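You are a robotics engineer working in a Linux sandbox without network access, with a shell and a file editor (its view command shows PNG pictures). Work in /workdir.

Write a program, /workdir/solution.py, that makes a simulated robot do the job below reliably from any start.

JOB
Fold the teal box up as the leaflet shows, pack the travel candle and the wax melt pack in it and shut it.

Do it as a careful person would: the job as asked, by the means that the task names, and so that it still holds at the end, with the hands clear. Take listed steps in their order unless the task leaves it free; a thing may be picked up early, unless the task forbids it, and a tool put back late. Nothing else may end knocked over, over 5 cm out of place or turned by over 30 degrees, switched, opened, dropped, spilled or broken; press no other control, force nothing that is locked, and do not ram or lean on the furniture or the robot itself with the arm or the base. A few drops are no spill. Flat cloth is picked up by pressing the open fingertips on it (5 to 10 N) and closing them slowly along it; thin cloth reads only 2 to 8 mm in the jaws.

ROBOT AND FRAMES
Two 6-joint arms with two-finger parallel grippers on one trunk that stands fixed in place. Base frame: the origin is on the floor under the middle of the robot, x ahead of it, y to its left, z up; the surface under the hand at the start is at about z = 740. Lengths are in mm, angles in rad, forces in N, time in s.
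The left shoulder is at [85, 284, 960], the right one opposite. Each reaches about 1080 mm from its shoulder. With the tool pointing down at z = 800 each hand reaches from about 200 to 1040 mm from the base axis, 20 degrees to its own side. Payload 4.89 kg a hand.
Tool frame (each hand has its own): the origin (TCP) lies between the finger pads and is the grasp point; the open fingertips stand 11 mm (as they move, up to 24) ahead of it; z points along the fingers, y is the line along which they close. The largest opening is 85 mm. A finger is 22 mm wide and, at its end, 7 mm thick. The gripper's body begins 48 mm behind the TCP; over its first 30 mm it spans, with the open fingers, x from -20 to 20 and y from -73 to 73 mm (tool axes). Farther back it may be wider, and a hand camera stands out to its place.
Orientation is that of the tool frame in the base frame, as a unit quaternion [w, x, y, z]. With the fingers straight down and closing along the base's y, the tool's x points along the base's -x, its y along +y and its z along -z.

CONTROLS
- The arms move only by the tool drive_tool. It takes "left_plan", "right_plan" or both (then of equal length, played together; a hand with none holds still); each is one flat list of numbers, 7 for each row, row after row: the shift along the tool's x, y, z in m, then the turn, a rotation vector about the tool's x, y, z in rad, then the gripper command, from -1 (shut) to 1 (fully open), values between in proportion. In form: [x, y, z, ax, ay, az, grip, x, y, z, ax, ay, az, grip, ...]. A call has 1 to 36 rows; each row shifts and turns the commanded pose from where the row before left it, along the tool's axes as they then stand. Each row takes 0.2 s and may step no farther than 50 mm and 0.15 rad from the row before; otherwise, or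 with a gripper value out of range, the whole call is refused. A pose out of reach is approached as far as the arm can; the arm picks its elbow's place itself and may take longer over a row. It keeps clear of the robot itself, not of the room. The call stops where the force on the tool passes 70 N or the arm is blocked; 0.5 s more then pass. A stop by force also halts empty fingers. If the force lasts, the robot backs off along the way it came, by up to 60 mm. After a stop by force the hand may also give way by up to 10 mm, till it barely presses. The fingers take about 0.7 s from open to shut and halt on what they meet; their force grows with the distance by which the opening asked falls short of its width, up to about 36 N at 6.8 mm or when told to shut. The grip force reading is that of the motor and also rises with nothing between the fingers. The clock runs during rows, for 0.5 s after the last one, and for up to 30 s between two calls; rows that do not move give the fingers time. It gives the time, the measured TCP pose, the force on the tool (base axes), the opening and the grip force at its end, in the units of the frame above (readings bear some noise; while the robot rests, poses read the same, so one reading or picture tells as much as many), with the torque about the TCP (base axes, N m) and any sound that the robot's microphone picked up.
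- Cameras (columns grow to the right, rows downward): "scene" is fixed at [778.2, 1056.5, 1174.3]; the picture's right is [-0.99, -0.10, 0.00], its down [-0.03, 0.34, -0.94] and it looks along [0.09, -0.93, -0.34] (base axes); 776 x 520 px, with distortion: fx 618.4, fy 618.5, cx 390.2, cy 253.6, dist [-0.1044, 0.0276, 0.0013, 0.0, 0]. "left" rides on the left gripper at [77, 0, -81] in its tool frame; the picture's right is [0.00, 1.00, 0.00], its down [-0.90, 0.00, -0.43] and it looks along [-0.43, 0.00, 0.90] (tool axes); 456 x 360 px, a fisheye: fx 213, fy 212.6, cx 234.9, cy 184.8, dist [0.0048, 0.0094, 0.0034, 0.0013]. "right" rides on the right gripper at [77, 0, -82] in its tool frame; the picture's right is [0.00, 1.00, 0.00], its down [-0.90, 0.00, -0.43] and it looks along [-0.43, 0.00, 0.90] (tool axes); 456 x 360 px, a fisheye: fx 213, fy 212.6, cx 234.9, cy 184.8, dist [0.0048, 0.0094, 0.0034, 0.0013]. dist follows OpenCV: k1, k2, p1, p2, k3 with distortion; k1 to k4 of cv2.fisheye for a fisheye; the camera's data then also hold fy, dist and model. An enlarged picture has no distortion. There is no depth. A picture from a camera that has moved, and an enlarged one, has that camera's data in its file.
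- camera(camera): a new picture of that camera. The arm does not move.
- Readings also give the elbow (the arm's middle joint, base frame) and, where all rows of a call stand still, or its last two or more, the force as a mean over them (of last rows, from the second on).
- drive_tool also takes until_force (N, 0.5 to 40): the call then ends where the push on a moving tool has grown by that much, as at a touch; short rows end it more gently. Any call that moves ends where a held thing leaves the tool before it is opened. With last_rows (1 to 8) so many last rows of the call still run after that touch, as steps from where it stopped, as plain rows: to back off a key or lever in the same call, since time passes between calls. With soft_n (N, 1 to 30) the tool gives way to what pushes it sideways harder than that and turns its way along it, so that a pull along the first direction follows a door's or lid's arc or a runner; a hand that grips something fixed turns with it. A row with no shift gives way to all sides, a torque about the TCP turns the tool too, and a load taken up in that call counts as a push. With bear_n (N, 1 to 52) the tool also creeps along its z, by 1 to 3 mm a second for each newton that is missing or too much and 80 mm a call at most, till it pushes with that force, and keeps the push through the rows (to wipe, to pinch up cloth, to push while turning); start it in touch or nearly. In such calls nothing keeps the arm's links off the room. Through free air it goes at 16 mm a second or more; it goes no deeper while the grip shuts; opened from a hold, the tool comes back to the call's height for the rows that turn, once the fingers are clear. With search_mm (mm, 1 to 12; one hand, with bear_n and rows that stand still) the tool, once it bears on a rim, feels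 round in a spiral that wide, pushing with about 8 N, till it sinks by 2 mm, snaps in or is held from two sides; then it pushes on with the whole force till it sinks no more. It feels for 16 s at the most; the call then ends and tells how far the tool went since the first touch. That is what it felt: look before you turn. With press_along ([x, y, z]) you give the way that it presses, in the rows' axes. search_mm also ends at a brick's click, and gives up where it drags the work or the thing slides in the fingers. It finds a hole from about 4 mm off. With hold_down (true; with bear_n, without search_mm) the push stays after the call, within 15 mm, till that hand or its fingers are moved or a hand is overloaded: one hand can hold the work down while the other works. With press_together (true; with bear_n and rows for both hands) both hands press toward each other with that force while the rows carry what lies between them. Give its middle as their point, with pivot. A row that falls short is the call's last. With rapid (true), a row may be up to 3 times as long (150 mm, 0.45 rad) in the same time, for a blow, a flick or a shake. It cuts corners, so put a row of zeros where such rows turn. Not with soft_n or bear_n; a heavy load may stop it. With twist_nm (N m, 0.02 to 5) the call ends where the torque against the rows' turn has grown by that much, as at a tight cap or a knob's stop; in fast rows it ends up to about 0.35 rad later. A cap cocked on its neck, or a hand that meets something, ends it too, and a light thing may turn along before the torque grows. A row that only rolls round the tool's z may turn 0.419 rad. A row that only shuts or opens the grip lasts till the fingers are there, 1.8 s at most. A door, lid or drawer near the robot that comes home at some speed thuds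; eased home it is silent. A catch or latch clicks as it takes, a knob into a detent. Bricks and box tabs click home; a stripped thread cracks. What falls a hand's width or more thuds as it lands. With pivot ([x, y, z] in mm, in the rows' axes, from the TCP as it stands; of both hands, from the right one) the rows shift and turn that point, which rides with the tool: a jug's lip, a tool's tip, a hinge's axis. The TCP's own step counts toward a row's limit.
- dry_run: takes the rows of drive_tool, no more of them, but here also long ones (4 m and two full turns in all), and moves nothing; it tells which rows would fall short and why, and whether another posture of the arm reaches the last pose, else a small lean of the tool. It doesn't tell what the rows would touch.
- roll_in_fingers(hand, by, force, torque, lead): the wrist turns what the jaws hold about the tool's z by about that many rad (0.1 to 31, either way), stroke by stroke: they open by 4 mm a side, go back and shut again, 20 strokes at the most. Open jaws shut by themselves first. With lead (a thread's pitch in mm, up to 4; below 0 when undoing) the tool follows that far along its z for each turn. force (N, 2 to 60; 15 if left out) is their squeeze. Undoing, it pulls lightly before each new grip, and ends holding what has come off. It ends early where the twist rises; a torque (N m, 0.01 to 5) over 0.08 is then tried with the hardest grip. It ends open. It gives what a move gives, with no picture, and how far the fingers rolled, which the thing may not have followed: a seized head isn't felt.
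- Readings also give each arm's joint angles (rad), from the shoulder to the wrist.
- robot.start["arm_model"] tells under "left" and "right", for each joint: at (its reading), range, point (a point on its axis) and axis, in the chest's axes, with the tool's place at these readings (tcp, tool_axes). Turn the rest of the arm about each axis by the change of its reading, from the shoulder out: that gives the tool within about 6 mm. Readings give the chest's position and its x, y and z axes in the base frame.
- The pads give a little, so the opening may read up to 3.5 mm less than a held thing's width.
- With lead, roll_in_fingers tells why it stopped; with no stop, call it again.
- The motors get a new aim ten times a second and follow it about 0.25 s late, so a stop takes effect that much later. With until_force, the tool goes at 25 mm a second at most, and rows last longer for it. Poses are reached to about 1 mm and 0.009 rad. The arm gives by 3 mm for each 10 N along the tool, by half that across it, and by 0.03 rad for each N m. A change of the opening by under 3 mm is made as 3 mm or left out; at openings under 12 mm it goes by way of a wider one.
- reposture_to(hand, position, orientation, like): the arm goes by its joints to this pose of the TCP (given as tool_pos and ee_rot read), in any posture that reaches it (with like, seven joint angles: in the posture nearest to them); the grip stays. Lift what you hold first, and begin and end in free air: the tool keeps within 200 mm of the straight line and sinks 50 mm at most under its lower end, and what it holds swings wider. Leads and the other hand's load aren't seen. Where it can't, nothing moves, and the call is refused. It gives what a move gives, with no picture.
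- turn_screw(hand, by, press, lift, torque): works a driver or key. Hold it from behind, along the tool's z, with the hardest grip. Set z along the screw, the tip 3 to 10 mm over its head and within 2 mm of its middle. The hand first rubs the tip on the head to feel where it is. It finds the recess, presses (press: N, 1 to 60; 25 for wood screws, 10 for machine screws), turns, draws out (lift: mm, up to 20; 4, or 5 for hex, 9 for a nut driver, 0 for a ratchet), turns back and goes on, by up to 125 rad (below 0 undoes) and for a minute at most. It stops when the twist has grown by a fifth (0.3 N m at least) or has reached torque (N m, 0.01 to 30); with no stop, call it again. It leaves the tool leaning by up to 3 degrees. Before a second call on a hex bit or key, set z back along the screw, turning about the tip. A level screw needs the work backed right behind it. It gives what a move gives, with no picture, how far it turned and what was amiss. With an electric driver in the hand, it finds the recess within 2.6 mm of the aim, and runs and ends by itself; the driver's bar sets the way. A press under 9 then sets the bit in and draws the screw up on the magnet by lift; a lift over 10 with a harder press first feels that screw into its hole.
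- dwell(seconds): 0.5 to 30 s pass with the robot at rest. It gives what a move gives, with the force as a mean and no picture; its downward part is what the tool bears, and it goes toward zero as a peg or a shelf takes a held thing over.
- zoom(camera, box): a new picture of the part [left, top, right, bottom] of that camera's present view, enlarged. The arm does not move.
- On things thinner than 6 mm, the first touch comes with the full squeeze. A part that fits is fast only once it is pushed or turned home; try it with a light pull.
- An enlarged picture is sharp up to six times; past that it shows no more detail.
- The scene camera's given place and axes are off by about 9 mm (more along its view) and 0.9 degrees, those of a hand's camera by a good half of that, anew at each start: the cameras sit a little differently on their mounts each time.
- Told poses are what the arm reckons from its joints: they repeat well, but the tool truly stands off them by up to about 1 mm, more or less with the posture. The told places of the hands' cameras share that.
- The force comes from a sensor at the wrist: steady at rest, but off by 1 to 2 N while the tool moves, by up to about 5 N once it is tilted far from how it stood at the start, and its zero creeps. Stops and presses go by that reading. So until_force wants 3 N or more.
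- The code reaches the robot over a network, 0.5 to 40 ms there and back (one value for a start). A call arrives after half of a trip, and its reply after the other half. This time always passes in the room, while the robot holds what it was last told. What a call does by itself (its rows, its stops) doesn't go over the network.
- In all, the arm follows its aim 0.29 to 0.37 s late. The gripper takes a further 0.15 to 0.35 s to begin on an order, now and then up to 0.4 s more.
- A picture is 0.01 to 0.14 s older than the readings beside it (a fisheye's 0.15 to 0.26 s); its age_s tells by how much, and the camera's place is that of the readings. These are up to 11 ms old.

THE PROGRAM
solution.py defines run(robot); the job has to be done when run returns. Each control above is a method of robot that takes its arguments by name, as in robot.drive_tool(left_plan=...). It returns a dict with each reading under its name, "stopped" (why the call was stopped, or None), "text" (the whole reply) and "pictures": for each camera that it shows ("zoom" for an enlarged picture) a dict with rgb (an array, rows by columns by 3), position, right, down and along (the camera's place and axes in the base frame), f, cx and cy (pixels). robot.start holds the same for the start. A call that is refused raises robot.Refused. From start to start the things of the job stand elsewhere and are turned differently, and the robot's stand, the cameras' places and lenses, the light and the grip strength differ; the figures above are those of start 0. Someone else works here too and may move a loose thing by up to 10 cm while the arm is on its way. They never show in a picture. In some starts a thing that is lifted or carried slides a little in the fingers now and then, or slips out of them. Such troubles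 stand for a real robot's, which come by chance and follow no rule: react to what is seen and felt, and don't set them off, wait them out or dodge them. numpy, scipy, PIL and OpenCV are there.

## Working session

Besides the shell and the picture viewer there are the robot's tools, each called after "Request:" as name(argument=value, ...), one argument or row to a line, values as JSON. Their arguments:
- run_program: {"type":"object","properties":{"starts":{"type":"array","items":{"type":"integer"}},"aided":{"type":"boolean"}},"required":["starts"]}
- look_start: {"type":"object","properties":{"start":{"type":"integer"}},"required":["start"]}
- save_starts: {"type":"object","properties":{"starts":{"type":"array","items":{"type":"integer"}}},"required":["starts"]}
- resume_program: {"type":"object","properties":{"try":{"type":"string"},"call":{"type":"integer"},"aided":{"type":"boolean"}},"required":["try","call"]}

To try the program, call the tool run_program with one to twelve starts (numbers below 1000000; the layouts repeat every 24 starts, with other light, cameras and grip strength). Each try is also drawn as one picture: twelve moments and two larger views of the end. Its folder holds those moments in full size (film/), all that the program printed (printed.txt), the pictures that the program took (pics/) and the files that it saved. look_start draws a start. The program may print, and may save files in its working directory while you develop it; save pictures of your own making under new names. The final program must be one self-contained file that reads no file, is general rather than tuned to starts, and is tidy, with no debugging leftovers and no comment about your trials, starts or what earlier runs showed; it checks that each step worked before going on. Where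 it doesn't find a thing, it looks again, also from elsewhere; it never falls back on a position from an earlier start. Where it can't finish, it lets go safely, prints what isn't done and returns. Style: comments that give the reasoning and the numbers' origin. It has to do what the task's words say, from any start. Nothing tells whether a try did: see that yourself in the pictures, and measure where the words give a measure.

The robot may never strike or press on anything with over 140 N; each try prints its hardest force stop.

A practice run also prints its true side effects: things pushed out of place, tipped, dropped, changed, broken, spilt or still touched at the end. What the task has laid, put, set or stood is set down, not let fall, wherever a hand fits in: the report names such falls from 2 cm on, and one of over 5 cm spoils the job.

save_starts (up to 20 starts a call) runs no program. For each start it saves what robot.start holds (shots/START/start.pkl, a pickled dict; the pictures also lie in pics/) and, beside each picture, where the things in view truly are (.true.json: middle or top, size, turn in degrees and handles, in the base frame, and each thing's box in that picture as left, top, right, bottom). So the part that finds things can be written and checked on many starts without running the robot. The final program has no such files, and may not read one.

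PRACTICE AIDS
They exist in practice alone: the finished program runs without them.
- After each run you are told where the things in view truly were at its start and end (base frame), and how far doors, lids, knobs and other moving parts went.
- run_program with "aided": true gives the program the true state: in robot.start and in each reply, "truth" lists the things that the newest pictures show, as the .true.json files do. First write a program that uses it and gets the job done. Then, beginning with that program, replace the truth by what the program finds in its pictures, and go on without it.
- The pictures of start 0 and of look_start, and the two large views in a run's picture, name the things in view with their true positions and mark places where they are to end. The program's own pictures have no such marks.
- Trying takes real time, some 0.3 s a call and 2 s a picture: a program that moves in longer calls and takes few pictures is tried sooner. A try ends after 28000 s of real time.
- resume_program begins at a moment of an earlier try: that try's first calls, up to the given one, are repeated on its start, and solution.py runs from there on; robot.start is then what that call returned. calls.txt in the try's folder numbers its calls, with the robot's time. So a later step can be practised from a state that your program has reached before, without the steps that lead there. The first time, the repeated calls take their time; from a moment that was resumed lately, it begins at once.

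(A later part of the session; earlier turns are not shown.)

```bash
cd /workdir && cat sol/b_vision.py
```

```text
# ---------------------------------------------------------------- pictures

def gripper_hulls(width):
    """Convex pieces that enclose a gripper, in its tool frame: fingers and links, then the rest."""
    def block(*levels):
        return np.array([(x, y, z) for z, xs, ys in levels
                         for x in np.linspace(*xs, 4) for y in np.linspace(*ys, 4)])

    tip, hulls = tip_ahead(width), []
    for side in (-1, 1):
        pad, back = side * (width / 2 - 1), side * (width / 2 + 17)
        hulls.append(block((tip + 1, (-12, 12), (pad, back - side * 7)), (tip - 14, (-12, 12), (pad, back)),
                           (tip - 45, (-13, 13), (pad, back))))
        hulls.append(block((tip - 36, (-21, 21), (pad, back + side * 6)), (-55, (-21, 21), (0, side * 75)),
                           (-85, (-40, 40), (0, side * 75))))
    return hulls, [block((-50, (-40, 40), (-45, 45)), (-300, (-66, 50), (-60, 60))),
                   block((-65, (60, 100), (-25, 25)), (-130, (30, 100), (-25, 25)))]


class View:
    """A hand camera's picture, with the error of that camera's mount taken out."""

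    def __init__(self, picture, hand, poses, mount):
        self.hand, self.rgb = hand, picture["rgb"].astype(np.float32)
        self.told = vec(*picture["position"]), np.array([picture[k] for k in ("right", "down", "along")]).T
        self.focal, self.centre = vec(picture["f"], picture["fy"]), vec(picture["cx"], picture["cy"])
        self.bend = np.r_[picture["dist"][::-1], 1]
        self.remount(mount)
        # Green exceeds red by a third of their sum or more on the teal print, in light and shade,
        # and not at all on the table, the floor, the robot and the board's brown cut edges.
        red, green = np.moveaxis(cv2.GaussianBlur(self.rgb, (0, 0), 0.6)[..., :2], -1, 0)
        self.excess = green - red
        self.teal = np.clip((self.excess / (green + red + 8) - 0.07) / 0.2, 0, 1)
        self.clear = self.unhidden(poses)

    def remount(self, mount):
        """`mount` is the camera's shift (mm) and turn (degrees) in its own told axes."""
        position, axes = self.told
        self.position, self.axes = position + axes @ mount[:3], axes @ spin(mount[3:], 1)

    def unhidden(self, poses):
        """1 within the lens's round field where no gripper is in the way, else 0."""
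        clear = np.zeros(self.teal.shape, np.uint8)
        cv2.circle(clear, tuple(int(c) for c in self.centre), int(1.04 * self.focal[0]), 1, -1)
        for hand, pose in poses.items():
            fingers, rest = gripper_hulls(pose.width)
            for hull in fingers + ([] if hand == self.hand else rest):
                points = hull @ pose.rot.T + pose.tcp
                points = points[(points - self.position) @ self.axes[:, 2] > 0]
                if len(points):
                    cv2.fillConvexPoly(clear, cv2.convexHull(self.pixels(points).astype(np.int32)), 0)
        # The margin covers a mount that is still uncorrected: 5 mm at the fingers' 110 mm.
        return cv2.erode(clear, np.ones((11, 11), np.uint8), borderValue=0).astype(np.float32)

    def pixels(self, points):
        p = (points - self.position) @ self.axes
        radius = np.maximum(np.hypot(p[..., 0], p[..., 1]), 1e-9)
        theta = np.minimum(np.arctan2(radius, p[..., 2]), 1.5)
        scale = theta * np.polyval(self.bend, theta ** 2) / radius
        return p[..., :2] * scale[..., None] * self.focal + self.centre

    def rays(self, pixels):
        p = (pixels - self.centre) / self.focal
        radius = np.maximum(np.hypot(p[:, 0], p[:, 1]), 1e-9)
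        ticks = np.linspace(0, 1.5, 150)
        theta = np.interp(radius, ticks * np.polyval(self.bend, ticks ** 2), ticks)
        return np.c_[p * (np.sin(theta) / radius)[:, None], np.cos(theta)] @ self.axes.T


def sample(image, pixels):
    """An image's values at a table of pixel positions; 0 outside it."""
    return cv2.remap(image, pixels.astype(np.float32), None, cv2.INTER_LINEAR)


def from_above(view, xs, ys, height):
    """The colours on a level grid (x down the rows), and where they can be trusted."""
    x, y = np.meshgrid(xs, ys, indexing="ij")
    pixels = view.pixels(np.dstack([x, y, np.full_like(x, TABLE + height)]))
    return sample(view.rgb, pixels), sample(view.clear, pixels) > 0.99


def find_table_edge(views):
    """The x of the table's near edge, which runs along y: a step from grey floor to warm wood."""
    xs, scores = np.arange(400.0, 720.0), []
    for view in views:
        rgb, clear = from_above(view, xs, np.arange(-500.0, 500.0, 4), 0)
        plain = clear & (rgb.min(-1) > 70) & (rgb[..., 0] > 0.85 * rgb[..., 1])
        shade = np.log(rgb + 5)
        steps = np.ma.array(shade[10:] - shade[:-10], mask=np.dstack([~(plain[10:] & plain[:-10])] * 3))
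        step = np.ma.median(steps, axis=1).filled(0)
        score = abs(step.mean(1)) + 3 * (step[:, 0] - step[:, 2])
        scores.append(cv2.GaussianBlur(score[:, None], (0, 0), 2)[:, 0])
    # Lines on the floor shift from view to view; only the edge is a step in all of them.
    return xs[5 + np.min(scores, axis=0).argmax()]


# ---------------------------------------------------------------- the candle and the wax melts

Item = namedtuple("Item", "name width length height coloured")
CANDLE = Item("travel candle", 53, 53, 28, lambda r, g, b: (b > 1.35 * g + 5) & (r > 1.15 * g))
WAX = Item("wax melt pack", 42, 80, 22, lambda r, g, b: (g > 1.7 * b + 10) & (r > g) & (g > 0.68 * r))


def find_item(item, views):
    """The item's frame (x across its width) from the view that shows it best, or None."""
    cell, found = 1.5, []
    xs, ys = np.arange(430.0, 1200.0, cell), np.arange(-650.0, 650.0, cell)
    for view in views:
        # Seen at a slant, a block's outline is still centred on it at half its height.
        rgb, clear = from_above(view, xs, ys, item.height / 2)
        mask = (item.coloured(*np.moveaxis(rgb, -1, 0)) & clear).astype(np.uint8)
        mask = cv2.morphologyEx(mask, cv2.MORPH_OPEN, np.ones((3, 3), np.uint8))
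        # The wax pack's white label, 40 mm long, may cut its yellow in two.
        groups = cv2.connectedComponentsWithStats(cv2.dilate(mask, np.ones((31, 31), np.uint8)))
        for label in np.flatnonzero(groups[2][1:, cv2.CC_STAT_AREA] > 2000) + 1:
            cells = np.argwhere((groups[1] == label) & (mask > 0))
            middle, size, yaw = cv2.minAreaRect((cells * cell + (xs[0], ys[0])).astype(np.float32))
            slant = np.linalg.norm(middle - view.position[:2]) / (view.position[2] - TABLE)
            over = np.sort(size) - (item.width, item.length)
            if over.min() < -22 or over.max() > 12 + item.height * slant or len(cells) < 300:
                continue
            around = np.clip(cells[::5, None] + [(4, 4), (4, -4), (-4, 4), (-4, -4)], 0, np.subtract(mask.shape, 1))
            cut = not clear[around[..., 0], around[..., 1]].all()
            found.append((slant + 2 * cut, Frame(*middle, yaw + 90 * (size[0] > size[1]))))
    return min(found, key=lambda f: f[0])[1] if found else None


# ---------------------------------------------------------------- fitting the box to pictures

def make_rims(spacing=5.0):
    """Points along both faces' outlines: their panels, flat places, tangents and outward normals."""
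    rims = []
    for index, name in enumerate(NAMES):
        for a, b, normal in edges_of(name):
            count = int(np.linalg.norm(b - a) / spacing)
            for share, z in itertools.product((np.arange(count) + 0.5) / max(count, 1), (0, CARD)):
                rims.append((index, *(a + share * (b - a)), z, -normal[1], normal[0], 0, *normal, 0))
    rims = np.array(rims)
    return rims[:, 0].astype(int), rims[:, 1:4], rims[:, 4:7], rims[:, 7:]


def make_slabs():
    """Each panel as half spaces (normal, offset), and whether that face is printed or a cut edge."""
    slabs = []
    for name, panel in PANELS.items():
        creases = [p for n, p in PANELS.items() if name in (n, p.parent) and p.parent and "tab" not in n]
        faces = [(0, 0, 1, CARD, 1), (0, 0, -1, 0, 1)]
        for a, b, normal in edges_of(name):
            creased = any(abs((end - p.crease[:2]) @ p.outward[:2]).max() < 1.5
                          for p in creases for end in [np.array([a, b])])
            faces.append((*normal, 0, normal @ a, creased))
        slabs.append(faces + faces[:1] * (9 - len(faces)))
    slabs = np.array(slabs, float)
    return slabs[..., :3], slabs[..., 3], slabs[..., 4] > 0


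RIM_PANEL, RIM_POINT, RIM_ALONG, RIM_OUT = make_rims()
SLAB_NORMAL, SLAB_OFFSET, SLAB_PRINTED = make_slabs()


def placed_in_base(box):
    placed = fold_up(box.angles)
    return (box.frame.rot @ np.array([placed[name][0] for name in NAMES]),
            box.frame.world([placed[name][1] for name in NAMES]))


def rim_points(placed, rims, offset=0):
    panel = RIM_PANEL[rims]
    return np.einsum("nij,nj->ni", placed[0][panel], RIM_POINT[rims] + offset) + placed[1][panel]


def shows_print(placed, view, pixels):
    """Whether the ray of each pixel first meets a printed face of the model."""
    normals = np.einsum("pij,pkj->pki", placed[0], SLAB_NORMAL)
    room = SLAB_OFFSET - np.einsum("pki,pi->pk", normals, view.position - placed[1])
    rate = np.tensordot(view.rays(pixels), normals, (1, 2)) + 1e-12
    distance = room / rate
    entries = np.where(rate < 0, distance, 0)
    entry = entries.max(2)
    entry[entry >= np.where(rate > 0, distance, np.inf).min(2)] = np.inf
    rays, first = np.arange(len(pixels)), entry.argmin(1)
    return np.isfinite(entry[rays, first]) & SLAB_PRINTED[first, entries[rays, first].argmax(1)]


def visible_rims(box, view, names=NAMES):
    """The rim points at which this view should show teal ending, their pixels and outward normals."""
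    placed = placed_in_base(box)
    rims = np.flatnonzero(np.isin(RIM_PANEL, [NAMES.index(name) for name in names]))
    pixels, along, out = (view.pixels(rim_points(placed, rims, d)) for d in (0, RIM_ALONG[rims], RIM_OUT[rims]))
    normals = (along - pixels)[:, ::-1] * (1, -1)
    normals *= (np.sign((normals * (out - pixels)).sum(1)) / np.linalg.norm(normals, axis=1))[:, None]
    keep = np.flatnonzero(sample(view.clear, pixels[None])[0] > 0.99)
    # The change must lie at this very rim, and be wide enough on both sides to show.
    for offset in (0.2, -0.2, 1.2, -1.5):
        keep = keep[shows_print(placed, view, pixels[keep] + offset * normals[keep]) == (offset < 0)]
    return rims[keep], pixels[keep], normals[keep]


def profiles(image, pixels, normals, offsets):
    if not len(pixels):
        return np.zeros((0, len(offsets)))
    return sample(image, pixels[:, None] + np.asarray(offsets)[:, None] * normals[:, None])


def support(box, views, names=NAMES):
    """For each rim point that should show, how plainly teal ends there (0 to 1)."""
    drops = [profiles(view.teal, *visible_rims(box, view, names)[1:], [-2.5, -1.5, 0.7, 1.5]) for view in views]
    drops = np.concatenate(drops)
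    return np.clip(drops[:, :2].max(1) - drops[:, 2:].min(1), 0, 1)


def match_rims(box, view, reach):
    """The visible rims that have an end of teal within `reach` pixels, and where that is."""
    rims, pixels, normals = visible_rims(box, view)
    offsets = np.arange(-reach - 2, reach + 2.1, 0.5)
    teal, excess, clear = (profiles(im, pixels, normals, offsets) for im in (view.teal, view.excess, view.clear))
    drop = (teal[:, :-8] - np.minimum(teal[:, 6:-2], teal[:, 8:])) * clear[:, 4:-4]
    slope = np.maximum(excess[:, 3:-5] - excess[:, 5:-3], 0)
    nearness = 1 - 0.5 * abs(offsets[4:-4]) / reach
    best = ((drop > 0.4) * slope * nearness).argmax(1)
    # The excess of green mixes linearly across a blurred edge, so its slope is centred on it.
    weight = slope ** 2 * (abs(np.arange(slope.shape[1]) - best[:, None]) <= 3) + 1e-9
    found = pixels + normals * (weight @ offsets[4:-4] / weight.sum(1))[:, None]
    good = drop[np.arange(len(rims)), best] > 0.4
    return rims[good], found[good], normals[good]


def fit_box(box, views, hinges=(), mounts=None, reaches=(7, 4, 2.5)):
    """Move the model, turn the named hinges and, if given, correct the mounts, to match the rims."""
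    hands = list(mounts or ())
    start = np.r_[box.frame.origin[:2], box.frame.yaw, [box.angles[name] for name in hinges],
                  np.ravel([mounts[hand] for hand in hands])]
    # What the pictures leave open stays near its start: these are the errors to be expected.
    spread = np.r_[15, 15, 8, [8] * len(hinges), ([5] * 3 + [0.6] * 3) * len(hands)]

    def apply(values):
        for hand, mount in zip(hands, values[3 + len(hinges):].reshape(-1, 6)):
            mounts[hand] = mount
        for view in views if hands else ():
            view.remount(mounts[view.hand])
        return Box(Frame(*values[:3]), {**box.angles, **dict(zip(hinges, values[3:]))})

    def misfit(values, matches, scale):
        placed = placed_in_base(apply(values))
        gaps = np.concatenate([((view.pixels(rim_points(placed, rims)) - found) * normals).sum(1)
                               for view, (rims, found, normals) in zip(views, matches)])
        # A gap well over `scale` pixels is a false match, and pulls less the wider it is.
        return np.r_[gaps / (1 + (gaps / scale) ** 2) ** 0.375, (values - start) / spread]

    values = start
    for reach in reaches:
        matches = [match_rims(apply(values), view, reach) for view in views]
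        values = least_squares(misfit, values, args=(matches, reach / 3), x_scale=spread, max_nfev=12,
                               bounds=(start - 3 * spread, start + 3 * spread)).x
    return apply(values)


def search_box(box, views, span, turn):
    """The pose, within +-span mm and +-turn degrees, with teal inside its outline and none outside."""
    placed, rims = placed_in_base(box), np.arange(0, len(RIM_PANEL), 7)
    probes = []
    for view in views:
        inner, outer = (rim_points(placed, rims, d * RIM_OUT[rims]) for d in (-8, 8))
        rim = ~shows_print(placed, view, view.pixels(outer)) & shows_print(placed, view, view.pixels(inner))
        points = box.frame.local(np.r_[inner[rim], outer[rim]]) - BALANCE
        # What is hidden or beyond the picture speaks neither for a pose nor against it.
        probes.append((view, points.T, np.repeat([1, -1], rim.sum()), (view.teal - 0.5) * view.clear))

    def scores(poses):
        cos, sin = np.cos(np.radians(poses[:, 2:])), np.sin(np.radians(poses[:, 2:]))
        total = np.zeros(len(poses))
        for view, (x, y, z), sign, evidence in probes:
            world = [poses[:, :1] + cos * x - sin * y, poses[:, 1:2] + sin * x + cos * y, TABLE + z + 0 * cos]
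            total += sample(evidence, view.pixels(np.dstack(world))) @ sign if len(sign) else 0
        return total

    def grid(*counts):
        return np.array(list(itertools.product(*(range(-n, n + 1) for n in counts))))

    step = vec(20, 20, 10)
    poses = vec(*box.frame.world(BALANCE)[:2], box.frame.yaw) + step * grid(span // 20, span // 20, turn // 10)
    # Many poses stay in the race at first, as the blank turned end for end fits nearly as well.
    for kept in (100, 40, 10, 3):
        best = poses[np.argsort(-np.concatenate([scores(part) for part in np.array_split(poses, 16)]))[:kept]]
        step = step / 2
        poses = np.unique((best[:, None] + step * grid(1, 1, 1)).reshape(-1, 3), axis=0)
    x, y, yaw = poses[scores(poses).argmax()]
    return Box(Frame.through(BALANCE, vec(x, y, 0), yaw), box.angles)


def scan_hinge(box, views, name, low, high):
    """The box with one hinge at the angle, from low to high, that the pictures bear out best."""
    trials = [Box(box.frame, {**box.angles, name: angle}) for angle in np.arange(low, high + 1, 3.0)]
    return max(trials, key=lambda trial: (support(trial, views, carried_by(name)) - 0.35).sum())
```

```bash
cd /workdir && cat sol/c_arms.py
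```

```text
# ---------------------------------------------------------------- driving the arms

class Slipped(Exception):
    """What a hand carried has left its fingers."""


class Arms:
    """Turns absolute tool poses into the relative rows that the robot takes."""

    def __init__(self, robot):
        self.robot, self.last, self.clicks = robot, robot.start, 0
        self.sent = {hand: self.measured(hand) for hand in HANDS}

    def measured(self, hand):
        w, x, y, z = self.last[hand + "_ee_rot"]
        return Pose(vec(*self.last[hand + "_tool_pos"]), Rotation.from_quat([x, y, z, w]).as_matrix(),
                    min(85.0, self.last[hand + "_grip_width"]))

    def resync(self, *hands):
        """Count on from where the tool is: stops and presses shift the commanded pose."""
        for hand in hands:
            self.sent[hand] = self.measured(hand).opened(self.sent[hand].width)

    def take(self, reply):
        self.last = reply
        self.clicks += str(reply.get("heard")).count("click")

    def plans(self, paths):
        plans = {}
        for hand, path in paths.items():
            rows = [(*(a.rot.T @ (b.tcp - a.tcp) / 1000), *Rotation.from_matrix(a.rot.T @ b.rot).as_rotvec(),
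                     b.width / 42.5 - 1) for a, b in zip([self.sent[hand], *path], path)]
            plans[hand + "_plan"] = np.ravel(rows).tolist()
        return plans

    def can(self, paths):
        """Whether the arms reach all along these paths without meeting the robot."""
        try:
            return "fall short" not in self.robot.dry_run(**self.plans(paths))["text"]
        except self.robot.Refused:
            return False

    def divided(self, paths, step):
        """The paths cut into rows of at most `step` mm and 0.13 rad (0.15 are allowed), in time with each other."""
        rows = {hand: [self.sent[hand]] for hand in paths}
        for i in range(max(map(len, paths.values()))):
            legs = {hand: (rows[hand][-1], path[min(i, len(path) - 1)]) for hand, path in paths.items()}
            turns = {hand: Rotation.from_matrix(a.rot.T @ b.rot).as_rotvec() for hand, (a, b) in legs.items()}
            count = int(1 + max(max(np.linalg.norm(b.tcp - a.tcp) / step, np.linalg.norm(turns[hand]) / 0.13)
                                for hand, (a, b) in legs.items()))
            for (hand, (a, b)), k in itertools.product(legs.items(), np.arange(1, count + 1) / count):
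                rows[hand].append(Pose(a.tcp + k * (b.tcp - a.tcp), a.rot @ cv2.Rodrigues(k * turns[hand])[0], b.width))
        return {hand: path[1:] for hand, path in rows.items()}

    def move(self, paths, step=30.0, rest=0, laden=False, **options):
        """Drive along the paths, then stand for `rest` rows. False if a feeling move met something."""
        rows = {hand: path + path[-1:] * rest for hand, path in self.divided(paths, step).items()}
        while any(rows.values()):
            batch = {hand: path[:36] for hand, path in rows.items()}
            self.take(self.robot.drive_tool(**self.plans(batch), **options))
            self.sent.update({hand: path[-1] for hand, path in batch.items()})
            rows = {hand: path[36:] for hand, path in rows.items()}
            why = self.last["stopped"] or " ".join(str(v) for k, v in self.last.items() if "reach" in k)
            if not why:
                continue
            self.resync(*paths)
            if "as was asked" in why:
                return False
            if "left the tool" not in why:
                raise Trouble("an arm was stopped: " + why)
            if laden:
                raise Slipped
            # Shut fingers that lift off the card can be taken for having lost it: drive on.
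            done = int(re.search(r"row (\d+)", why).group(1)) - 1
            rows = self.divided({hand: batch[hand][done:] + rows[hand] for hand in paths}, step)
        return True

    def go(self, hand, *path, **options):
        return self.move({hand: path}, **options)

    def travel(self, paths, **options):
        """A move through free air. Two still rows let the arms and the cameras' lag catch up."""
        self.move(paths, rest=2, **options)
        self.resync(*paths)

    def feel(self, hand, *path, step=5.0, **options):
        """Move until something is met, and tell whether it was. 5 N is clear of the sensor's drift."""
        return not self.go(hand, *path, step=step, until_force=5, **options)

    def bear(self, hand, force):
        """Push straight down with this force, and keep it up until the hand is next moved."""
        pose = self.sent[hand]
        self.take(self.robot.drive_tool(**self.plans({hand: [pose] * 6}), bear_n=force, hold_down=True,
                                        press_along=(-pose.rot[2]).tolist()))
        self.resync(hand)

    def wait(self, seconds):
        self.take(self.robot.dwell(seconds=seconds))

    def width(self, hand):
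        return self.last[hand + "_grip_width"]

    def raised(self, hand, height):
        """The hand's pose, lifted if need be until its tip is this far over the table."""
        pose = self.sent[hand]
        return pose.moved(Z * max(0, TABLE + height - pose.tip[2]))
```

```bash
cd /workdir && sed -n 1,330p sol/d_job.py
```

```text
# ---------------------------------------------------------------- knowing where things are

class Bench:
    """What the robot knows of the table, the box and the goods, and how it looks for them."""

    def __init__(self, robot):
        self.robot, self.arms = robot, Arms(robot)
        self.mounts = {hand: np.zeros(6) for hand in HANDS}
        self.box, self.edge, self.places = None, None, {}
        self.loose = set()  # hinges that have been bent and that nothing holds yet

    @property
    def frame(self):
        return self.box.frame

    def expect(self, angles):
        self.box = Box(self.frame, {**self.box.angles, **angles})

    def hand_on(self, side):
        """The hand that stands by this side of the box."""
        return "right" if side * self.frame.rot[1, 0] < 0 else "left"

    def views(self, *hands):
        poses = {hand: self.arms.measured(hand) for hand in HANDS}
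        return [View(self.robot.camera(camera=hand)["pictures"][hand], hand, poses, self.mounts[hand])
                for hand in hands or HANDS]

    def overview(self, shift=0):
        """Six pictures of the whole table, taken 250 mm up with the cameras turned three ways."""
        self.arms.move({hand: [self.arms.raised(hand, 250)] for hand in HANDS})
        views = []
        for x, y, roll, lean in ((740, 250, -70, 0), (760, 230, 90, 15), (640, 200, 0, 0)):
            self.arms.travel({hand: [BASE.pose((x + shift, side * y, 250), aim(180 + side * roll, lean, side * 90))]
                              for hand, side in HANDS.items()}, step=40)
            views += self.views()
        return views

    def survey(self):
        """Find the blank, the table's edge and the goods.

        The blank's outline is known and lies level, so seen with the cameras turned every way it
        also shows how each camera sits on its mount.
        """
        for shift in (0, -70):
            views, mounts = self.overview(shift), dict(self.mounts)
            box = search_box(Box(Frame(760, -50, 0), dict.fromkeys(NAMES, 0.0)), views[-3:], 300, 180)
            box = fit_box(box, views, mounts=mounts, reaches=(14, 8, 4, 2.5))
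            if agrees(box, views):
                self.box, self.mounts, self.edge = box, mounts, find_table_edge(views)
                self.places = {item: find_item(item, views) for item in (CANDLE, WAX)}
                return
        raise Trouble("the flat box was not found")

    def fitted(self, box, views, scan):
        for name, (low, high) in scan.items():
            box = scan_hinge(box, views, name, low, high)
        return fit_box(box, views, sorted(self.loose))

    def locate(self, scan=None):
        """Bring the box's pose and hinge angles up to date; `scan` gives ranges for doubtful ones."""
        views = self.views()
        for span, turn in ((0, 0), (120, 40), (300, 180)):
            if span > 120:
                views = self.overview()
            box = search_box(self.box, views[-3:], span, turn) if span else fit_box(self.box, views)
            box = self.fitted(fit_box(box, views) if span else box, views, scan or {})
            if agrees(box, views):
                self.box = box
                return views
        raise Trouble("the box is not to be seen in the shape it should have")

    def find(self, item):
        """Look over the whole table for an item."""
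        for shift in (0, 70):
            self.places[item] = find_item(item, self.overview(shift))
            if self.places[item]:
                return
        raise Trouble(f"the {item.name} was not found")

    def rest(self, *hands):
        """Hands up and out to the sides, clear of the lid's sweep and of each other."""
        homes = {hand: BASE.pose((self.edge + 60, HANDS[hand] * 330, 200), aim(180)) for hand in hands or HANDS}
        paths = {hand: [self.arms.raised(hand, 150), home] for hand, home in homes.items()}
        if not self.arms.can({hand: path[:1] for hand, path in paths.items()}):
            # An arm at full stretch can only rise on its way in.
            paths = {hand: [path[0].moved(-40 * X), path[1]] for hand, path in paths.items()}
        self.arms.travel(paths, step=40)

    def let_go(self):
        """Open on whatever is pinched and draw out along the fingers, the hand that presses last."""
        arms = self.arms
        arms.resync(*HANDS)
        for hand in sorted(HANDS, key=lambda h: arms.last[h + "_ft_force"][2]):
            pose = arms.sent[hand]
            if arms.width(hand) > pose.width + 2:
                if arms.width(hand) > WAX.width - 5:  # one of the goods, which has to be set down
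                    arms.feel(hand, pose.moved((TABLE - pose.tip[2]) * Z))
                    pose = arms.sent[hand]
                pose = pose.opened(min(85, arms.width(hand) + 12))
                arms.go(hand, pose, rest=4)
            if pose.tip[2] < TABLE + 140:
                arms.go(hand, pose.moved(12 * Z), pose.moved(12 * Z - 60 * pose.rot[:, 2]), step=12)
        self.rest()

    def take_stock(self):
        """After a mishap, look afresh at the box and at every hinge that is free to turn."""
        if self.box:
            self.locate({name: (-60 if "ear" in name else -9, 120) for name in NAMES if name in self.loose})


def agrees(box, views, least=60, share=0.6):
    """Whether teal ends at most of the model's rims. A wrong pose gets under half of them."""
    seen = support(box, views) > 0.4
    return len(seen) > least and seen.mean() > share


# ---------------------------------------------------------------- moving the goods

class Porter(Bench):
    def grasp_for(self, item):
        """The most upright grasp in reach. Leaning toward the shoulder gains up to 170 mm."""
        place = self.places[item]
        x, y = place.origin[:2]
        floor = CARD * (abs(self.frame.local(place.origin)[:2]) < (80, 62)).all()
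        for lean, hand in itertools.product((0, 15, 28, 38, 45), sorted(HANDS, key=lambda h: -HANDS[h] * y)):
            home = np.degrees(np.arctan2(HANDS[hand] * 350 - y, 70 - x)) % 360
            square = home if item is CANDLE and not floor else home + wrap(place.yaw + 90 - home, 180)
            # Closing jaws turn the wax pack square to them from 35 degrees askew.
            for skew in (0, 20, 35) if lean and item is WAX else (0,):
                camera = square - np.clip(square - home, -skew, skew)
                height = floor + 6 + 11 * np.sin(np.radians(lean))  # the lower corner of a 22 mm finger
                grasp = BASE.pose((x, y, height), aim(camera, lean, camera), item.width)
                grasp = grasp.opened(85 if skew else item.width + (10 if floor else 24))
                if self.arms.can({hand: [grasp.moved(130 * Z), grasp.moved(-10 * heading(home))]}):
                    return hand, grasp
        raise Trouble(f"the {item.name} is out of reach")

    def pick(self, item):
        """Shut a hand on the item where it lies, and return that hand."""
        for _ in range(6):
            if not self.places[item]:
                self.find(item)
                self.rest()
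            hand, grasp = self.grasp_for(item)
            self.arms.travel({hand: [self.arms.raised(hand, 130), grasp.moved(120 * Z)]}, step=40)
            # It may have been moved while the arm was on its way.
            before, self.places[item] = self.places[item], find_item(item, self.views(hand))
            now = self.places[item]
            if now and np.linalg.norm(now.origin - before.origin) < 15 and (
                    item is CANDLE or abs(wrap(now.yaw - before.yaw, 180)) < 8):
                grasp = grasp.moved(now.origin - before.origin)
                self.arms.go(hand, grasp.moved(45 * Z))
                if not self.arms.feel(hand, grasp):
                    # 4 mm under its width is a firm hold short of the full squeeze.
                    self.arms.go(hand, grasp.opened(item.width - 4), rest=5)
                    if abs(self.arms.width(hand) - item.width) < 2.8:
                        return hand
                    self.arms.go(hand, grasp, rest=4)
            self.rest(hand)
        raise Trouble(f"the {item.name} could not be grasped")

    def carry(self, hand, goal, clearance):
        """Lift what the hand holds, take it over and lower it. False if it stands on something there."""
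        self.arms.go(hand, self.arms.sent[hand].moved(clearance * Z), goal.moved(clearance * Z), step=20, laden=True)
        self.arms.feel(hand, goal.moved(-8 * Z), laden=True)
        return self.arms.sent[hand].tcp[2] < goal.tcp[2] + 15

    def fetch(self, item, target, clearance):
        """Carry an item to `target(hand)`, a tool pose, and set it down; then look where it is."""
        hand = self.pick(item)
        grasp = self.arms.sent[hand]
        try:
            if not self.carry(hand, target(hand), clearance):
                self.carry(hand, grasp, clearance)
        except Slipped:
            print(f"The {item.name} slipped out of the fingers")
            self.arms.wait(2)
        down = self.arms.sent[hand].opened(item.width + 8)
        self.arms.go(hand, down, rest=4)
        self.arms.travel({hand: [down.moved((TABLE + 135 - down.tip[2]) * Z)]})
        self.places[item] = find_item(item, self.views(hand))
        self.rest(hand)

    def park(self, item):
        """Set an item beside the work, where an upright hand reaches it and the blank will not."""
        rim = rim_points(placed_in_base(self.box), np.arange(0, len(RIM_PANEL), 5))
        hub = vec(self.edge + HUB, 0, TABLE)
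        turning = [hub + 215 * heading(a) for a in range(0, 360, 15)]  # the blank's farthest corner
        swept = cv2.convexHull(np.r_[rim, turning][:, :2].astype(np.float32))

        def aside(x, y, margin=0):
            return (cv2.pointPolygonTest(swept, (float(x), float(y)), True) < -65 - margin and abs(y) > 305 + margin
                    and self.edge + 45 < x < 860 - 0.5 * abs(abs(y) - 400))

        def target(hand):
            held, others = self.arms.sent[hand], [p.origin[:2] for i, p in self.places.items() if p and i is not item]
            # The table is 1.3 m wide or more, and the leaflet stands 310 mm or more from its edge.
            for y, ahead in itertools.product(range(340, 581, 40), (110, 190, 70)):
                spot = vec(self.edge + ahead, HANDS[hand] * y)
                goal = held.moved(vec(*(spot - self.places[item].origin[:2]), 0))
                if (aside(*spot, 15) and all(np.linalg.norm(spot - other) > 125 for other in others)
                        and self.arms.can({hand: [held.moved(40 * Z), goal.moved(40 * Z), goal]})):
                    return goal
            raise Trouble(f"there is no room to put the {item.name} aside")

        for _ in range(4):
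            if not self.places[item]:
                self.find(item)
                self.rest()
            if aside(*self.places[item].origin[:2]):
                return
            # The other item is 28 mm high at most, the walls 44 mm.
            self.fetch(item, target, 58 if self.box.angles["front wall"] else 40)
        raise Trouble(f"the {item.name} could not be put aside")

    def clear_the_way(self):
        self.rest()
        # The nearer one first: the camera of a leaning hand hangs low on the robot's side.
        for item in sorted(self.places, key=lambda i: self.places[i].origin[0] if self.places[i] else np.inf):
            self.park(item)

    def packed(self, item):
        """Whether an item lies on the base, clear of where the lid's wings and flap will come in."""
        place = self.places[item]
        if not place:
            return False
        corners = [place.world((x * item.width / 2, y * item.length / 2, 0)) for x in (-1, 1) for y in (-1, 1)]
        if item is CANDLE:
            corners = [place.origin + item.width / 2 * heading(self.frame.yaw + a) for a in range(0, 360, 90)]
        return (abs(self.frame.local(np.array(corners))[:, :2] - (0, 4)) < (70, 51)).all()

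    def pack(self, item, other):
        """The candle goes to one side, the wax pack lengthwise to the other, with a finger's room between."""
        def target(hand):
            held = self.arms.sent[hand]
            side = 1 if self.hand_on(1) == hand else -1
            if self.packed(other):
                side = -np.sign(self.frame.local(self.places[other].origin)[0])
            # The candle is held front to back, the wax pack from side to side.
            x, camera = (38, 180 + 90 * HANDS[hand] - self.frame.yaw) if item is CANDLE else (34, 90)
            height = CARD + held.opened(item.width).tip[2] - TABLE
            return self.frame.pose((side * x, 2, height), aim(camera), item.width).opened(held.width)

        for _ in range(4):
            if self.packed(item):
                return
            self.park(item)
            self.fetch(item, target, 58)  # the walls are 44 mm high
        raise Trouble(f"the {item.name} could not be packed")


# ---------------------------------------------------------------- moving the box

HUB = 100  # the blank is turned with its centre this far in from the table's edge
# Middles of small panels: the table's friction under them acts close to the finger, and so
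# hardly resists turning.
PRESS_SPOTS = {named(side, part): vec(side * x, y, 0) for side in (-1, 1)
               for part, x, y in (("front ear", 102, -84), ("back ear", 102, 83), ("lid wing", 92, 170))}
PRESS_SPOTS.update({"inner wall": vec(0, -132, 0), "lid flap": vec(0, 238, 0)})


def between(start, end, centre, count):
    """Frames from one to another, with the point `centre` of the box going straight."""
    a, b = start.world(centre), end.world(centre)
    return [Frame.through(centre, a + k * (b - a), start.yaw + k * (end.yaw - start.yaw))
            for k in np.arange(1, count + 1) / count]


class Mover(Porter):
    def off_goal(self, goal):
        """How far the box is from a goal; along the table's edge it matters a quarter as much."""
        marks = [(x, y, 0) for x in (-124, 124) for y in (0, 150)]
        return abs((self.frame.world(marks) - goal.world(marks)) * (1, 0.25, 0)).max()

    def strokes(self, goal):
        """Ways to slide the blank under two fingers, those that get farthest first."""
        start, turn = self.frame, wrap(goal.yaw - self.frame.yaw)
        goal = Frame(*goal.origin[:2], start.yaw + turn)
        hub = [Frame.through(BALANCE, vec(self.edge + HUB, 0, 0), start.yaw + np.clip(turn, -most, most))
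               for most in (0, 90, 70, 50, 30)]
        routes = [route for route, most in (([goal], 25), ([hub[0], hub[1], goal], 90)) if abs(turn) < most]
        routes += [[hub[0], stop] for stop in hub[1:]] + [hub[:1]]
        flat = [spot for name, spot in PRESS_SPOTS.items() if not {name, PANELS[name].parent} & self.loose]
        for route in routes:
            frames = [start] + [f for a, b in zip([start] + route, route) for f in between(a, b, BALANCE, 4)]
            options = []
            for pair in itertools.permutations(flat, 2):
                left, right = (np.array([frame.world(spot) for frame in frames]) for spot in pair)
                apart = (left - right)[:, 1].min()
                # Both fingers stay over the table, and the grippers, 146 mm wide, off each other.
                if apart > 125 and np.r_[left, right][:, 0].min() > self.edge + 22:
                    options.append((min(apart, 190) - 0.2 * np.linalg.norm(pair[0] - pair[1]), pair))
            for _, pair in sorted(options, key=lambda option: -option[0])[:4]:
                middle = (start.yaw + frames[-1].yaw) / 2
                yield frames[-1], {hand: [frame.pose(spot + CARD * Z, aim(180 - middle, 14, side * 90 - middle))
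                                          for frame in frames] for (hand, side), spot in zip(HANDS.items(), pair)}

    def slide(self, goal, tolerance):
        """Bring the blank to a goal. The fingers slip by about a tenth, so look and repeat."""
        arms = self.arms
        for _ in range(10):
            if self.off_goal(goal) < tolerance:
                return
            end, paths = next(((end, paths) for end, paths in self.strokes(goal) if arms.can(
                {hand: [path[0].moved(110 * Z)] + path[::2] for hand, path in paths.items()})), (None, None))
            if not paths:
                break
            arms.travel({hand: [arms.raised(hand, 110), path[0].moved(110 * Z)] for hand, path in paths.items()})
            before = self.frame
            self.locate()
            if self.off_goal(before) > 8:
                continue
            arms.travel({hand: [path[0].moved(12 * Z)] for hand, path in paths.items()})
            sunk = {}
            for hand, path in paths.items():
                arms.feel(hand, path[0].moved(-6 * Z), step=4)
                sunk[hand] = (arms.sent[hand].tcp - path[0].tcp)[2]
                arms.go(hand, arms.sent[hand].moved(2 * Z))
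            # 2 mm past the touch, each finger presses with about 8 N.
            paths = {hand: [pose.moved((sunk[hand] - 2) * Z) for pose in path] for hand, path in paths.items()}
            arms.move({hand: path[:1] * 2 + path for hand, path in paths.items()}, step=8)
            arms.travel({hand: [arms.raised(hand, 20), arms.raised(hand, 130)] for hand in HANDS})
            self.box = Box(end, self.box.angles)
            self.locate()
        raise Trouble("the blank could not be slid to the table's edge")

    def drag(self, goal, centre=vec(0, 0, 0)):
        """Take the box by its double front wall and slide it to a goal, turning clockwise if far."""
```

```bash
cd /workdir && sed -n 331,800p sol/d_job.py
```

```text
        self.rest()
        self.locate()
        arms, turn = self.arms, wrap(goal.yaw - self.frame.yaw + 90) - 90
        # Of the two ways to face, the camera takes the one that keeps it on the robot's side.
        grip, rot = vec(4, -60.6, 22), aim(0 if abs(wrap(self.frame.yaw + turn / 2)) > 90 else 180)
        start, goal = self.frame, Frame(*goal.origin[:2], self.frame.yaw + turn)
        arms.travel({"left": [start.pose(grip + 160 * Z, rot, 28), start.pose(grip + 35 * Z, rot, 28)]})
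        if not arms.feel("left", start.pose(grip, rot, 28)):
            arms.go("left", start.pose(grip, rot, 0), rest=4)
            if 7 < arms.width("left") < 13:
                arms.go("left", *[frame.pose(grip, rot, 0) for frame in between(start, goal, centre, 18)], step=15)
                self.box = Box(goal, self.box.angles)
            arms.go("left", arms.sent["left"].opened(28), rest=4)
        arms.go("left", arms.raised("left", 170))
        self.rest()
        self.locate()

    def bring(self, goal, tolerance, centre=vec(0, 0, 0)):
        if self.box.angles["front wall"] < 45:
            return self.slide(goal, tolerance)
        for _ in range(4):
            if self.off_goal(goal) < tolerance:
                return
            self.drag(goal, centre)
        raise Trouble("the box could not be moved into place")


# ---------------------------------------------------------------- folding

class Folder(Mover):
    """A crease springs back to about 0.58 of the angle at which it was held for some seconds, so
    what has to stand by itself at 90 degrees is first bent to 160 or more."""

    def station(self, which):
        """Where the box is worked on. The table's edge runs under its y = -8 or y = 150."""
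        return {"front": Frame(self.edge + 8, 0, -90), "back": Frame(self.edge + 150, 0, 90),
                "shut": Frame(self.edge + 120, -30, 0)}[which]

    def stand_by(self, y, *sides):
        """Hands to either side of the box, above its walls and beyond its lid, cameras on it."""
        self.arms.travel({self.hand_on(side): [self.arms.raised(self.hand_on(side), 90),
                                               self.frame.pose((side * 160, y, 100), from_side(side, 35))]
                          for side in sides or (-1, 1)})

    def prepare(self, station, y):
        """See that the box is still at its station, and stand by."""
        self.stand_by(y)
        self.locate()
        if self.off_goal(self.station(station)) > 13:
            self.bring(self.station(station), 7)
            self.stand_by(y)

    def hold(self, side, x, y, force, lean=35, back=0):
        """Press the card to the table with shut fingers, and see that it has not been moved."""
        hand, rot = self.hand_on(side), from_side(side, lean, back)
        self.arms.travel({hand: [self.frame.pose((x, y, 85), rot), self.frame.pose((x, y, 24), rot)]})
        views = self.views(hand)
        box = fit_box(self.box, views, sorted(self.loose))
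        # A single close view is good to about 5 mm only, and each mm there is 2 pixels.
        if not agrees(box, views, 25, 0.35) or self.off_goal(box.frame) > 10:
            raise Trouble("the box has been moved")
        if not self.arms.feel(hand, self.frame.pose((x, y, 0), rot), step=4) or self.arms.sent[hand].tip[2] > TABLE + 18:
            raise Trouble("the card was not where the hand felt for it")
        self.arms.bear(hand, force)

    def swing(self, side, hinge, path, peak, seconds, back_to, reach_in=30):
        """Come at a panel from the side, carry it along `path(angle)` to `peak` and let it come back."""
        hand = self.hand_on(side)

        def arc(a, b):
            return [path(angle) for angle in np.linspace(a, b, 2 + int(abs(b - a) / 8))]

        start = self.box.angles[hinge]
        start -= 5 if start < 10 and start > -10 else 14
        outside = self.frame.shifted(path(start), side * reach_in, 0, 0)
        self.arms.travel({hand: [outside.moved(max(70, TABLE + 100 - outside.tip[2]) * Z), outside]})
        self.loose.add(hinge)
        self.arms.go(hand, *arc(start, min(peak, 125)), step=8)
        if peak > 125:
            self.arms.go(hand, *arc(125, peak), step=3)
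        self.arms.wait(seconds)
        self.expect({hinge: 0.55 * peak})
        if back_to is not None:
            self.arms.go(hand, *arc(peak, back_to), self.frame.shifted(path(back_to), side * reach_in, 0, 0), step=15)

    def against(self, name, spot, rot, hinge=None):
        """The path on which shut fingers bear on a panel's outer face as a hinge turns."""
        frame, angles = self.frame, self.box.angles
        return lambda a: frame.pose(bearing(name, {**angles, hinge or name: a}, spot(a), rot(a)), rot(a))

    def until(self, name, low, high, fold, y, also=None):
        """Fold a panel and look, until it stands between two angles."""
        for attempt in itertools.count():
            if low <= self.box.angles[name] <= high:
                return
            if attempt == 3:
                raise Trouble(f"the {name} stands at {self.box.angles[name]:.0f} degrees")
            fold(attempt)
            self.stand_by(y)
            self.locate({name: (-9, 120), **(also or {})})

    def raise_sides(self):
        self.bring(self.station("front"), 6)
        for side in (1, -1):
            name, ears = named(side, "side"), [named(side, part) for part in ("front ear", "back ear")]

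            def fold(attempt):
                self.prepare("front", -10)
                self.hold(-side, -side * 10, 25, 30)
                # The finger's flat flank lifts the overhanging end, then pushes at the middle.
                self.swing(side, name, self.against(name, lambda a: (
                    side * np.interp(a, [0, 70], [124, 114]), np.interp(a, [60, 120], [-45, 5])),
                    lambda a: from_side(side, 45)), 170 + 3 * attempt, 5, 75)
                # Bent that far, the side drives its ears against the flat walls and splays them.
                self.loose.update(ears)
                self.expect(dict.fromkeys(ears, -32))

            self.until(name, 83, 104, fold, -10, dict.fromkeys(ears, (-60, 9)))

    def turn_in_ears(self, end, station):
        for side in (-1, 1):
            name = named(side, "front ear" if end < 0 else "back ear")

            def fold(attempt):
                self.prepare(station, 30 * end)
                self.hold(-side, -side * 16, 11 - 11 * end, 25, 28)
                # Leaning away from the ear, the finger meets it with its tip and not its knuckle.
                # It rises on the way, to carry a front ear's lower corner over the slot.
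                self.swing(side, name, self.against(
                    name, lambda a: (side * np.interp(a, [40, 110, 150], [96, 104, 99]), end * 98),
                    lambda a: from_side(side, np.interp(a, [90, 150], [20, 5]), end * 20)), 159 + 4 * attempt, 3, 50, 10)

            self.until(name, 80, 110, fold, 30 * end)

    def lock_front(self):
        """Raise the front wall, roll the inner wall over the ears and squeeze its tabs to the slots."""
        self.prepare("front", -10)
        self.hold(-1, -10, 18, 38, 30, 28)
        arms, hand, frame = self.arms, self.hand_on(1), self.frame
        self.swing(1, "front wall", self.against("front wall", lambda a: (np.interp(a, [0, 60], [82, 70]), -96),
                                                 lambda a: from_side(1, 45, -5)), 92, 3, None, 40)

        def rolling(angle):
            """Open jaws, the inner finger on the inner wall; the wall top takes most of the bend at first."""
            rot, top = from_side(1, 10, np.interp(angle, [20, 120], [-15, 0])), min(0.6 * angle, 85)
            angles = {"front wall": 90, "wall top": top, "inner wall": angle - top}
            return frame.pose(bearing("inner wall", angles, (15, -143), rot, ONE_FINGER) - 22.5 * rot[:, 1], rot, 45)

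        def astride(y, z, width):
            return frame.pose((15, y, z), from_side(1, 10), width)

        # Meanwhile the wall sinks back to 50 degrees; the fingers go round it and take it up again.
        arms.go(hand, frame.shifted(arms.sent[hand], 5, -55, 0), *[
            frame.shifted(rolling(0), x, -62, -27).opened(0) for x in (75, 0)], rolling(0), step=15)
        arms.go(hand, *[rolling(angle) for angle in range(20, 141, 10)], step=8)
        # The tabs scrape over the base. Only a squeeze right down at their tips, with a slight
        # pull up, has the leverage to get them across.
        arms.go(hand, astride(-55.5, 12, 45), astride(-59.5, 7, 45), step=2, rest=3)
        for y, z in ((-59, 9), (-62, 12), (-60, 13), (-64, 10)):
            arms.go(hand, astride(-58, 7, 28), step=2, rest=4)
            arms.go(hand, astride(y, z, 0), step=2, rest=12)
            if arms.width(hand) < 11.5:  # wall, ear and inner wall are 9.8 mm together
                break
        else:
            raise Trouble("the inner wall's tabs did not reach their slots")
        arms.go(hand, astride(-60.6, 9, 30), step=3, rest=5)
        arms.go(hand, astride(-60.6, 90, 30))
        front = ["front wall"] + [named(side, part) for side in (-1, 1) for part in ("side", "front ear")]
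        self.loose.difference_update(front)
        self.expect({**dict.fromkeys(front, 90), "wall top": 78, "inner wall": 102})
        self.stand_by(-10)
        self.locate()

    def seat_tabs(self):
        """With the front wall over the table, press on its top until both tabs have clicked."""
        self.bring(self.station("back"), 8, vec(0, 60, 0))
        hand, rot = self.hand_on(-1), from_side(-1, 10)
        for x in (0, -44, 44):  # the middle, then right over each tab
            self.prepare("back", 0)
            self.arms.travel({hand: [self.frame.pose((x, -58, z), rot) for z in (100, 56)]})
            self.arms.feel(hand, self.frame.pose((x, -58, 40), rot), step=3)
            self.arms.bear(hand, 20)
            self.arms.go(hand, self.arms.raised(hand, 100))
            if self.arms.clicks >= 2:
                self.expect({"wall top": 88, "inner wall": 92})
                return
        raise Trouble("the tabs did not click into their slots")

    def lift_lid(self, panel, edge, seconds):
        """Swing the back wall upright by the lid's overhanging edge."""
        self.prepare("back", 60)
        self.hold(-1, -5, -2, 40, 5, -10)  # midway between the front wall and the rising lid
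        self.stand_by(195, 1)
        self.swing(1, "back wall", self.against(panel, lambda a: (np.interp(a, [0, 70], [edge + 1, edge - 14]), 192),
                                                lambda a: from_side(1, 45, 8), "back wall"), 98, seconds, 25, 55)
        self.loose.add("lid")

    def raise_back(self):
        self.loose.difference_update(named(side, "back ear") for side in (-1, 1))
        self.until("back wall", 25, 70, lambda _: self.lift_lid("right lid wing", 110, 0.5), 60)

    def fold_lid(self):
        """Crease the wings and the flap. They need the table behind the lid, so it is laid down for that."""
        self.prepare("back", 60)
        self.hold(-1, -5, -2, 25, 5, -10)
        hand, rot = self.hand_on(1), from_side(1, 35)
        self.arms.travel({hand: [self.frame.pose(tip, rot) for tip in ((170, 135, 150), (10, 135, 150), (10, 135, 90))]})
        self.arms.go(hand, self.frame.pose((10, 135, 22), rot), step=10)
        self.arms.feel(hand, self.frame.pose((10, 135, 0), rot), step=4)
        self.arms.bear(hand, 20)
        self.arms.wait(6)
        self.expect({"back wall": 3, "lid": 0})

        def crease(name, side, spot, back, peak, seconds, back_to):
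            self.prepare("back", 160)
            self.expect({"back wall": 0, "lid": 0})
            self.hold(-side, -side * 10, 135, 35)
            self.swing(side, name, self.against(name, spot, lambda a: from_side(side, 45, back)), peak, seconds, back_to, 35)

        for side in (-1, 1):
            name = named(side, "lid wing")
            self.until(name, 86, 108, lambda attempt: crease(name, side, lambda a: (
                side * np.interp(a, [0, 70], [111.5, 103]), np.interp(a, [60, 120], [192, 172])),
                0, 170 + 4 * attempt, 4, 80), 160)
            self.loose.discard(name)
        # The flap is left springy: pressing on the inner wall, it is all that keeps the lid shut.
        self.until("lid flap", 28, 72, lambda attempt: crease(
            "lid flap", 1, lambda a: (np.interp(a, [0, 50], [62, 54]), 249), 5, 100 + 5 * attempt, 3, 30), 160)
        self.until("back wall", 35, 70, lambda _: self.lift_lid("lid", 78, 3), 60)

    def pack_goods(self):
        self.prepare("back", 30)
        self.rest()
        for item, other in ((CANDLE, WAX), (WAX, CANDLE)):
            self.pack(item, other)

    def shut(self):
        """Close the lid with the left hand while the right one stops the box, then tucks the flap in."""
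        self.bring(self.station("shut"), 10)
        arms, frame, span = self.arms, self.frame, 55.0
        hinge = vec(0, 64, 42.8)

        def along_lid(gap):
            """Unit vectors along the lid and out of its top, when it stands `gap` degrees open."""
            return spin(X, -gap) @ -Y, spin(X, -gap) @ Z

        def straddle(gap, push=0):
            """Middle, tilt and reach of open jaws with one tip on the lid and one on the back wall."""
            along, up = along_lid(gap)
            face, rear = hinge + 1.5 * up, vec(0, 65.5 - push, 36)
            ahead = (face - rear) @ along
            reach = np.sqrt(ahead ** 2 - (face - rear) @ (face - rear) + span ** 2) - ahead
            front = face + reach * along
            return (front + rear) / 2, np.degrees(np.arctan2(front[2] - rear[2], rear[1] - front[1])), reach

        def closing(gap, push=0):
            middle, tilt, _ = straddle(gap, push)
            return frame.pose(middle, aim(180, tilt, 90), span)

        _, tilt, reach = straddle(45)

        def pushing(tip):
            return frame.pose(tip + spin(X, -tilt) @ Y * span / 2, aim(180, tilt, 90), span)

        def raising(gap):
            along, up = along_lid(gap)
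            return pushing(hinge + reach * along + up * (1.5 + max(0, 7 * np.sin(np.radians(gap - tilt)))))

        def tucker(y, z, lean=30):
            """The right hand's fingers, 30 mm apart, with the edge of their flanks at this place."""
            return frame.pose(vec(0, y, z) - 11 * spin(X, lean) @ Y, aim(90, lean, -90), 30)

        def on_flap(gap, bend):
            turn, shift = fold_up({"back wall": 90, "lid": 90 - gap, "lid flap": bend})["lid flap"]
            return (shift + turn @ vec(0, 247, 0))[1:]

        behind = pushing(vec(0, 215, 78))
        arms.travel({"right": [tucker(-110, 120, 40), tucker(-80, 36, 40), tucker(-66, 36, 40)],
                     "left": [frame.shifted(behind, 0, 20, 110), frame.shifted(behind, 0, 20, 0), behind]})
        arms.go("left", raising(90), step=12)
        arms.go("left", *[raising(gap) for gap in np.linspace(82, 45, 6)], closing(38, 1), closing(30, 1), step=5)
        bend = self.box.angles["lid flap"] - 10
        y, z = on_flap(30, bend)
        arms.go("right", tucker(-110, 45, 40), tucker(-110, z + 10), tucker(y, z + 10), tucker(y, z), step=15)
        arms.go("right", *[tucker(*on_flap(30, b)) for b in np.linspace(bend, 105, 9)], step=5)
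        # The flap's edge passes the top of the front wall at a gap of 17 degrees, and the lid lags
        # 3 behind the finger. Until well past that, the flap is kept 6 mm clear of the inner wall.
        arms.move({"left": [closing(gap) for gap in (24, 17, 13, 10, 6)],
                   "right": [tucker(*spot) for spot in (on_flap(24, 106), (-49.5, 55), (-49.5, 54.5),
                                                        (-50.5, 54), (-54.5, 53))]}, step=3)
        arms.go("right", tucker(-80, 58), step=5)
        arms.go("left", closing(0), step=2)
        arms.wait(4)
        arms.move({"left": [frame.shifted(closing(0), 0, 8, 8), frame.shifted(closing(0), 0, 60, 120)],
                   "right": [tucker(-140, 140)]}, step=8)
        self.expect({"back wall": 90, "lid": 90, "lid flap": 90})
        self.rest()
        arms.wait(5)
        self.locate({"back wall": (30, 93), "lid": (30, 96)})
        if self.box.angles["back wall"] + self.box.angles["lid"] < 170:
            raise Trouble("the lid did not stay shut")


STEPS = (
    ("find the box and the goods", Folder.survey),
    ("put the goods aside", Folder.clear_the_way),
    ("raise the sides", Folder.raise_sides),
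    ("turn in the front ears", lambda job: job.turn_in_ears(-1, "front")),
    ("roll the front wall over", Folder.lock_front),
    ("press its tabs home", Folder.seat_tabs),
    ("turn in the back ears", lambda job: job.turn_in_ears(1, "back")),
    ("raise the back wall", Folder.raise_back),
    ("fold the lid's wings and flap", Folder.fold_lid),
    ("pack the candle and the wax melts", Folder.pack_goods),
    ("shut the lid", Folder.shut),
)


def attempt(job, title, step):
    """Try a step up to three times. Each begins from what the cameras show, so it can be repeated."""
    for number in range(3):
        try:
            if number:
                job.take_stock()
            step(job)
            return True
        except (Trouble, job.robot.Refused) as trouble:
            print(f"Could not {title}: {trouble}")
            with contextlib.suppress(Trouble, job.robot.Refused):
                job.let_go()
    return False


def run(robot):
    job = Folder(robot)
    for number, (title, step) in enumerate(STEPS):
        if not attempt(job, title, step):
            print("Not done: " + "; ".join(title for title, _ in STEPS[number:]))
            return
    print("The box is folded, packed and shut.")
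```

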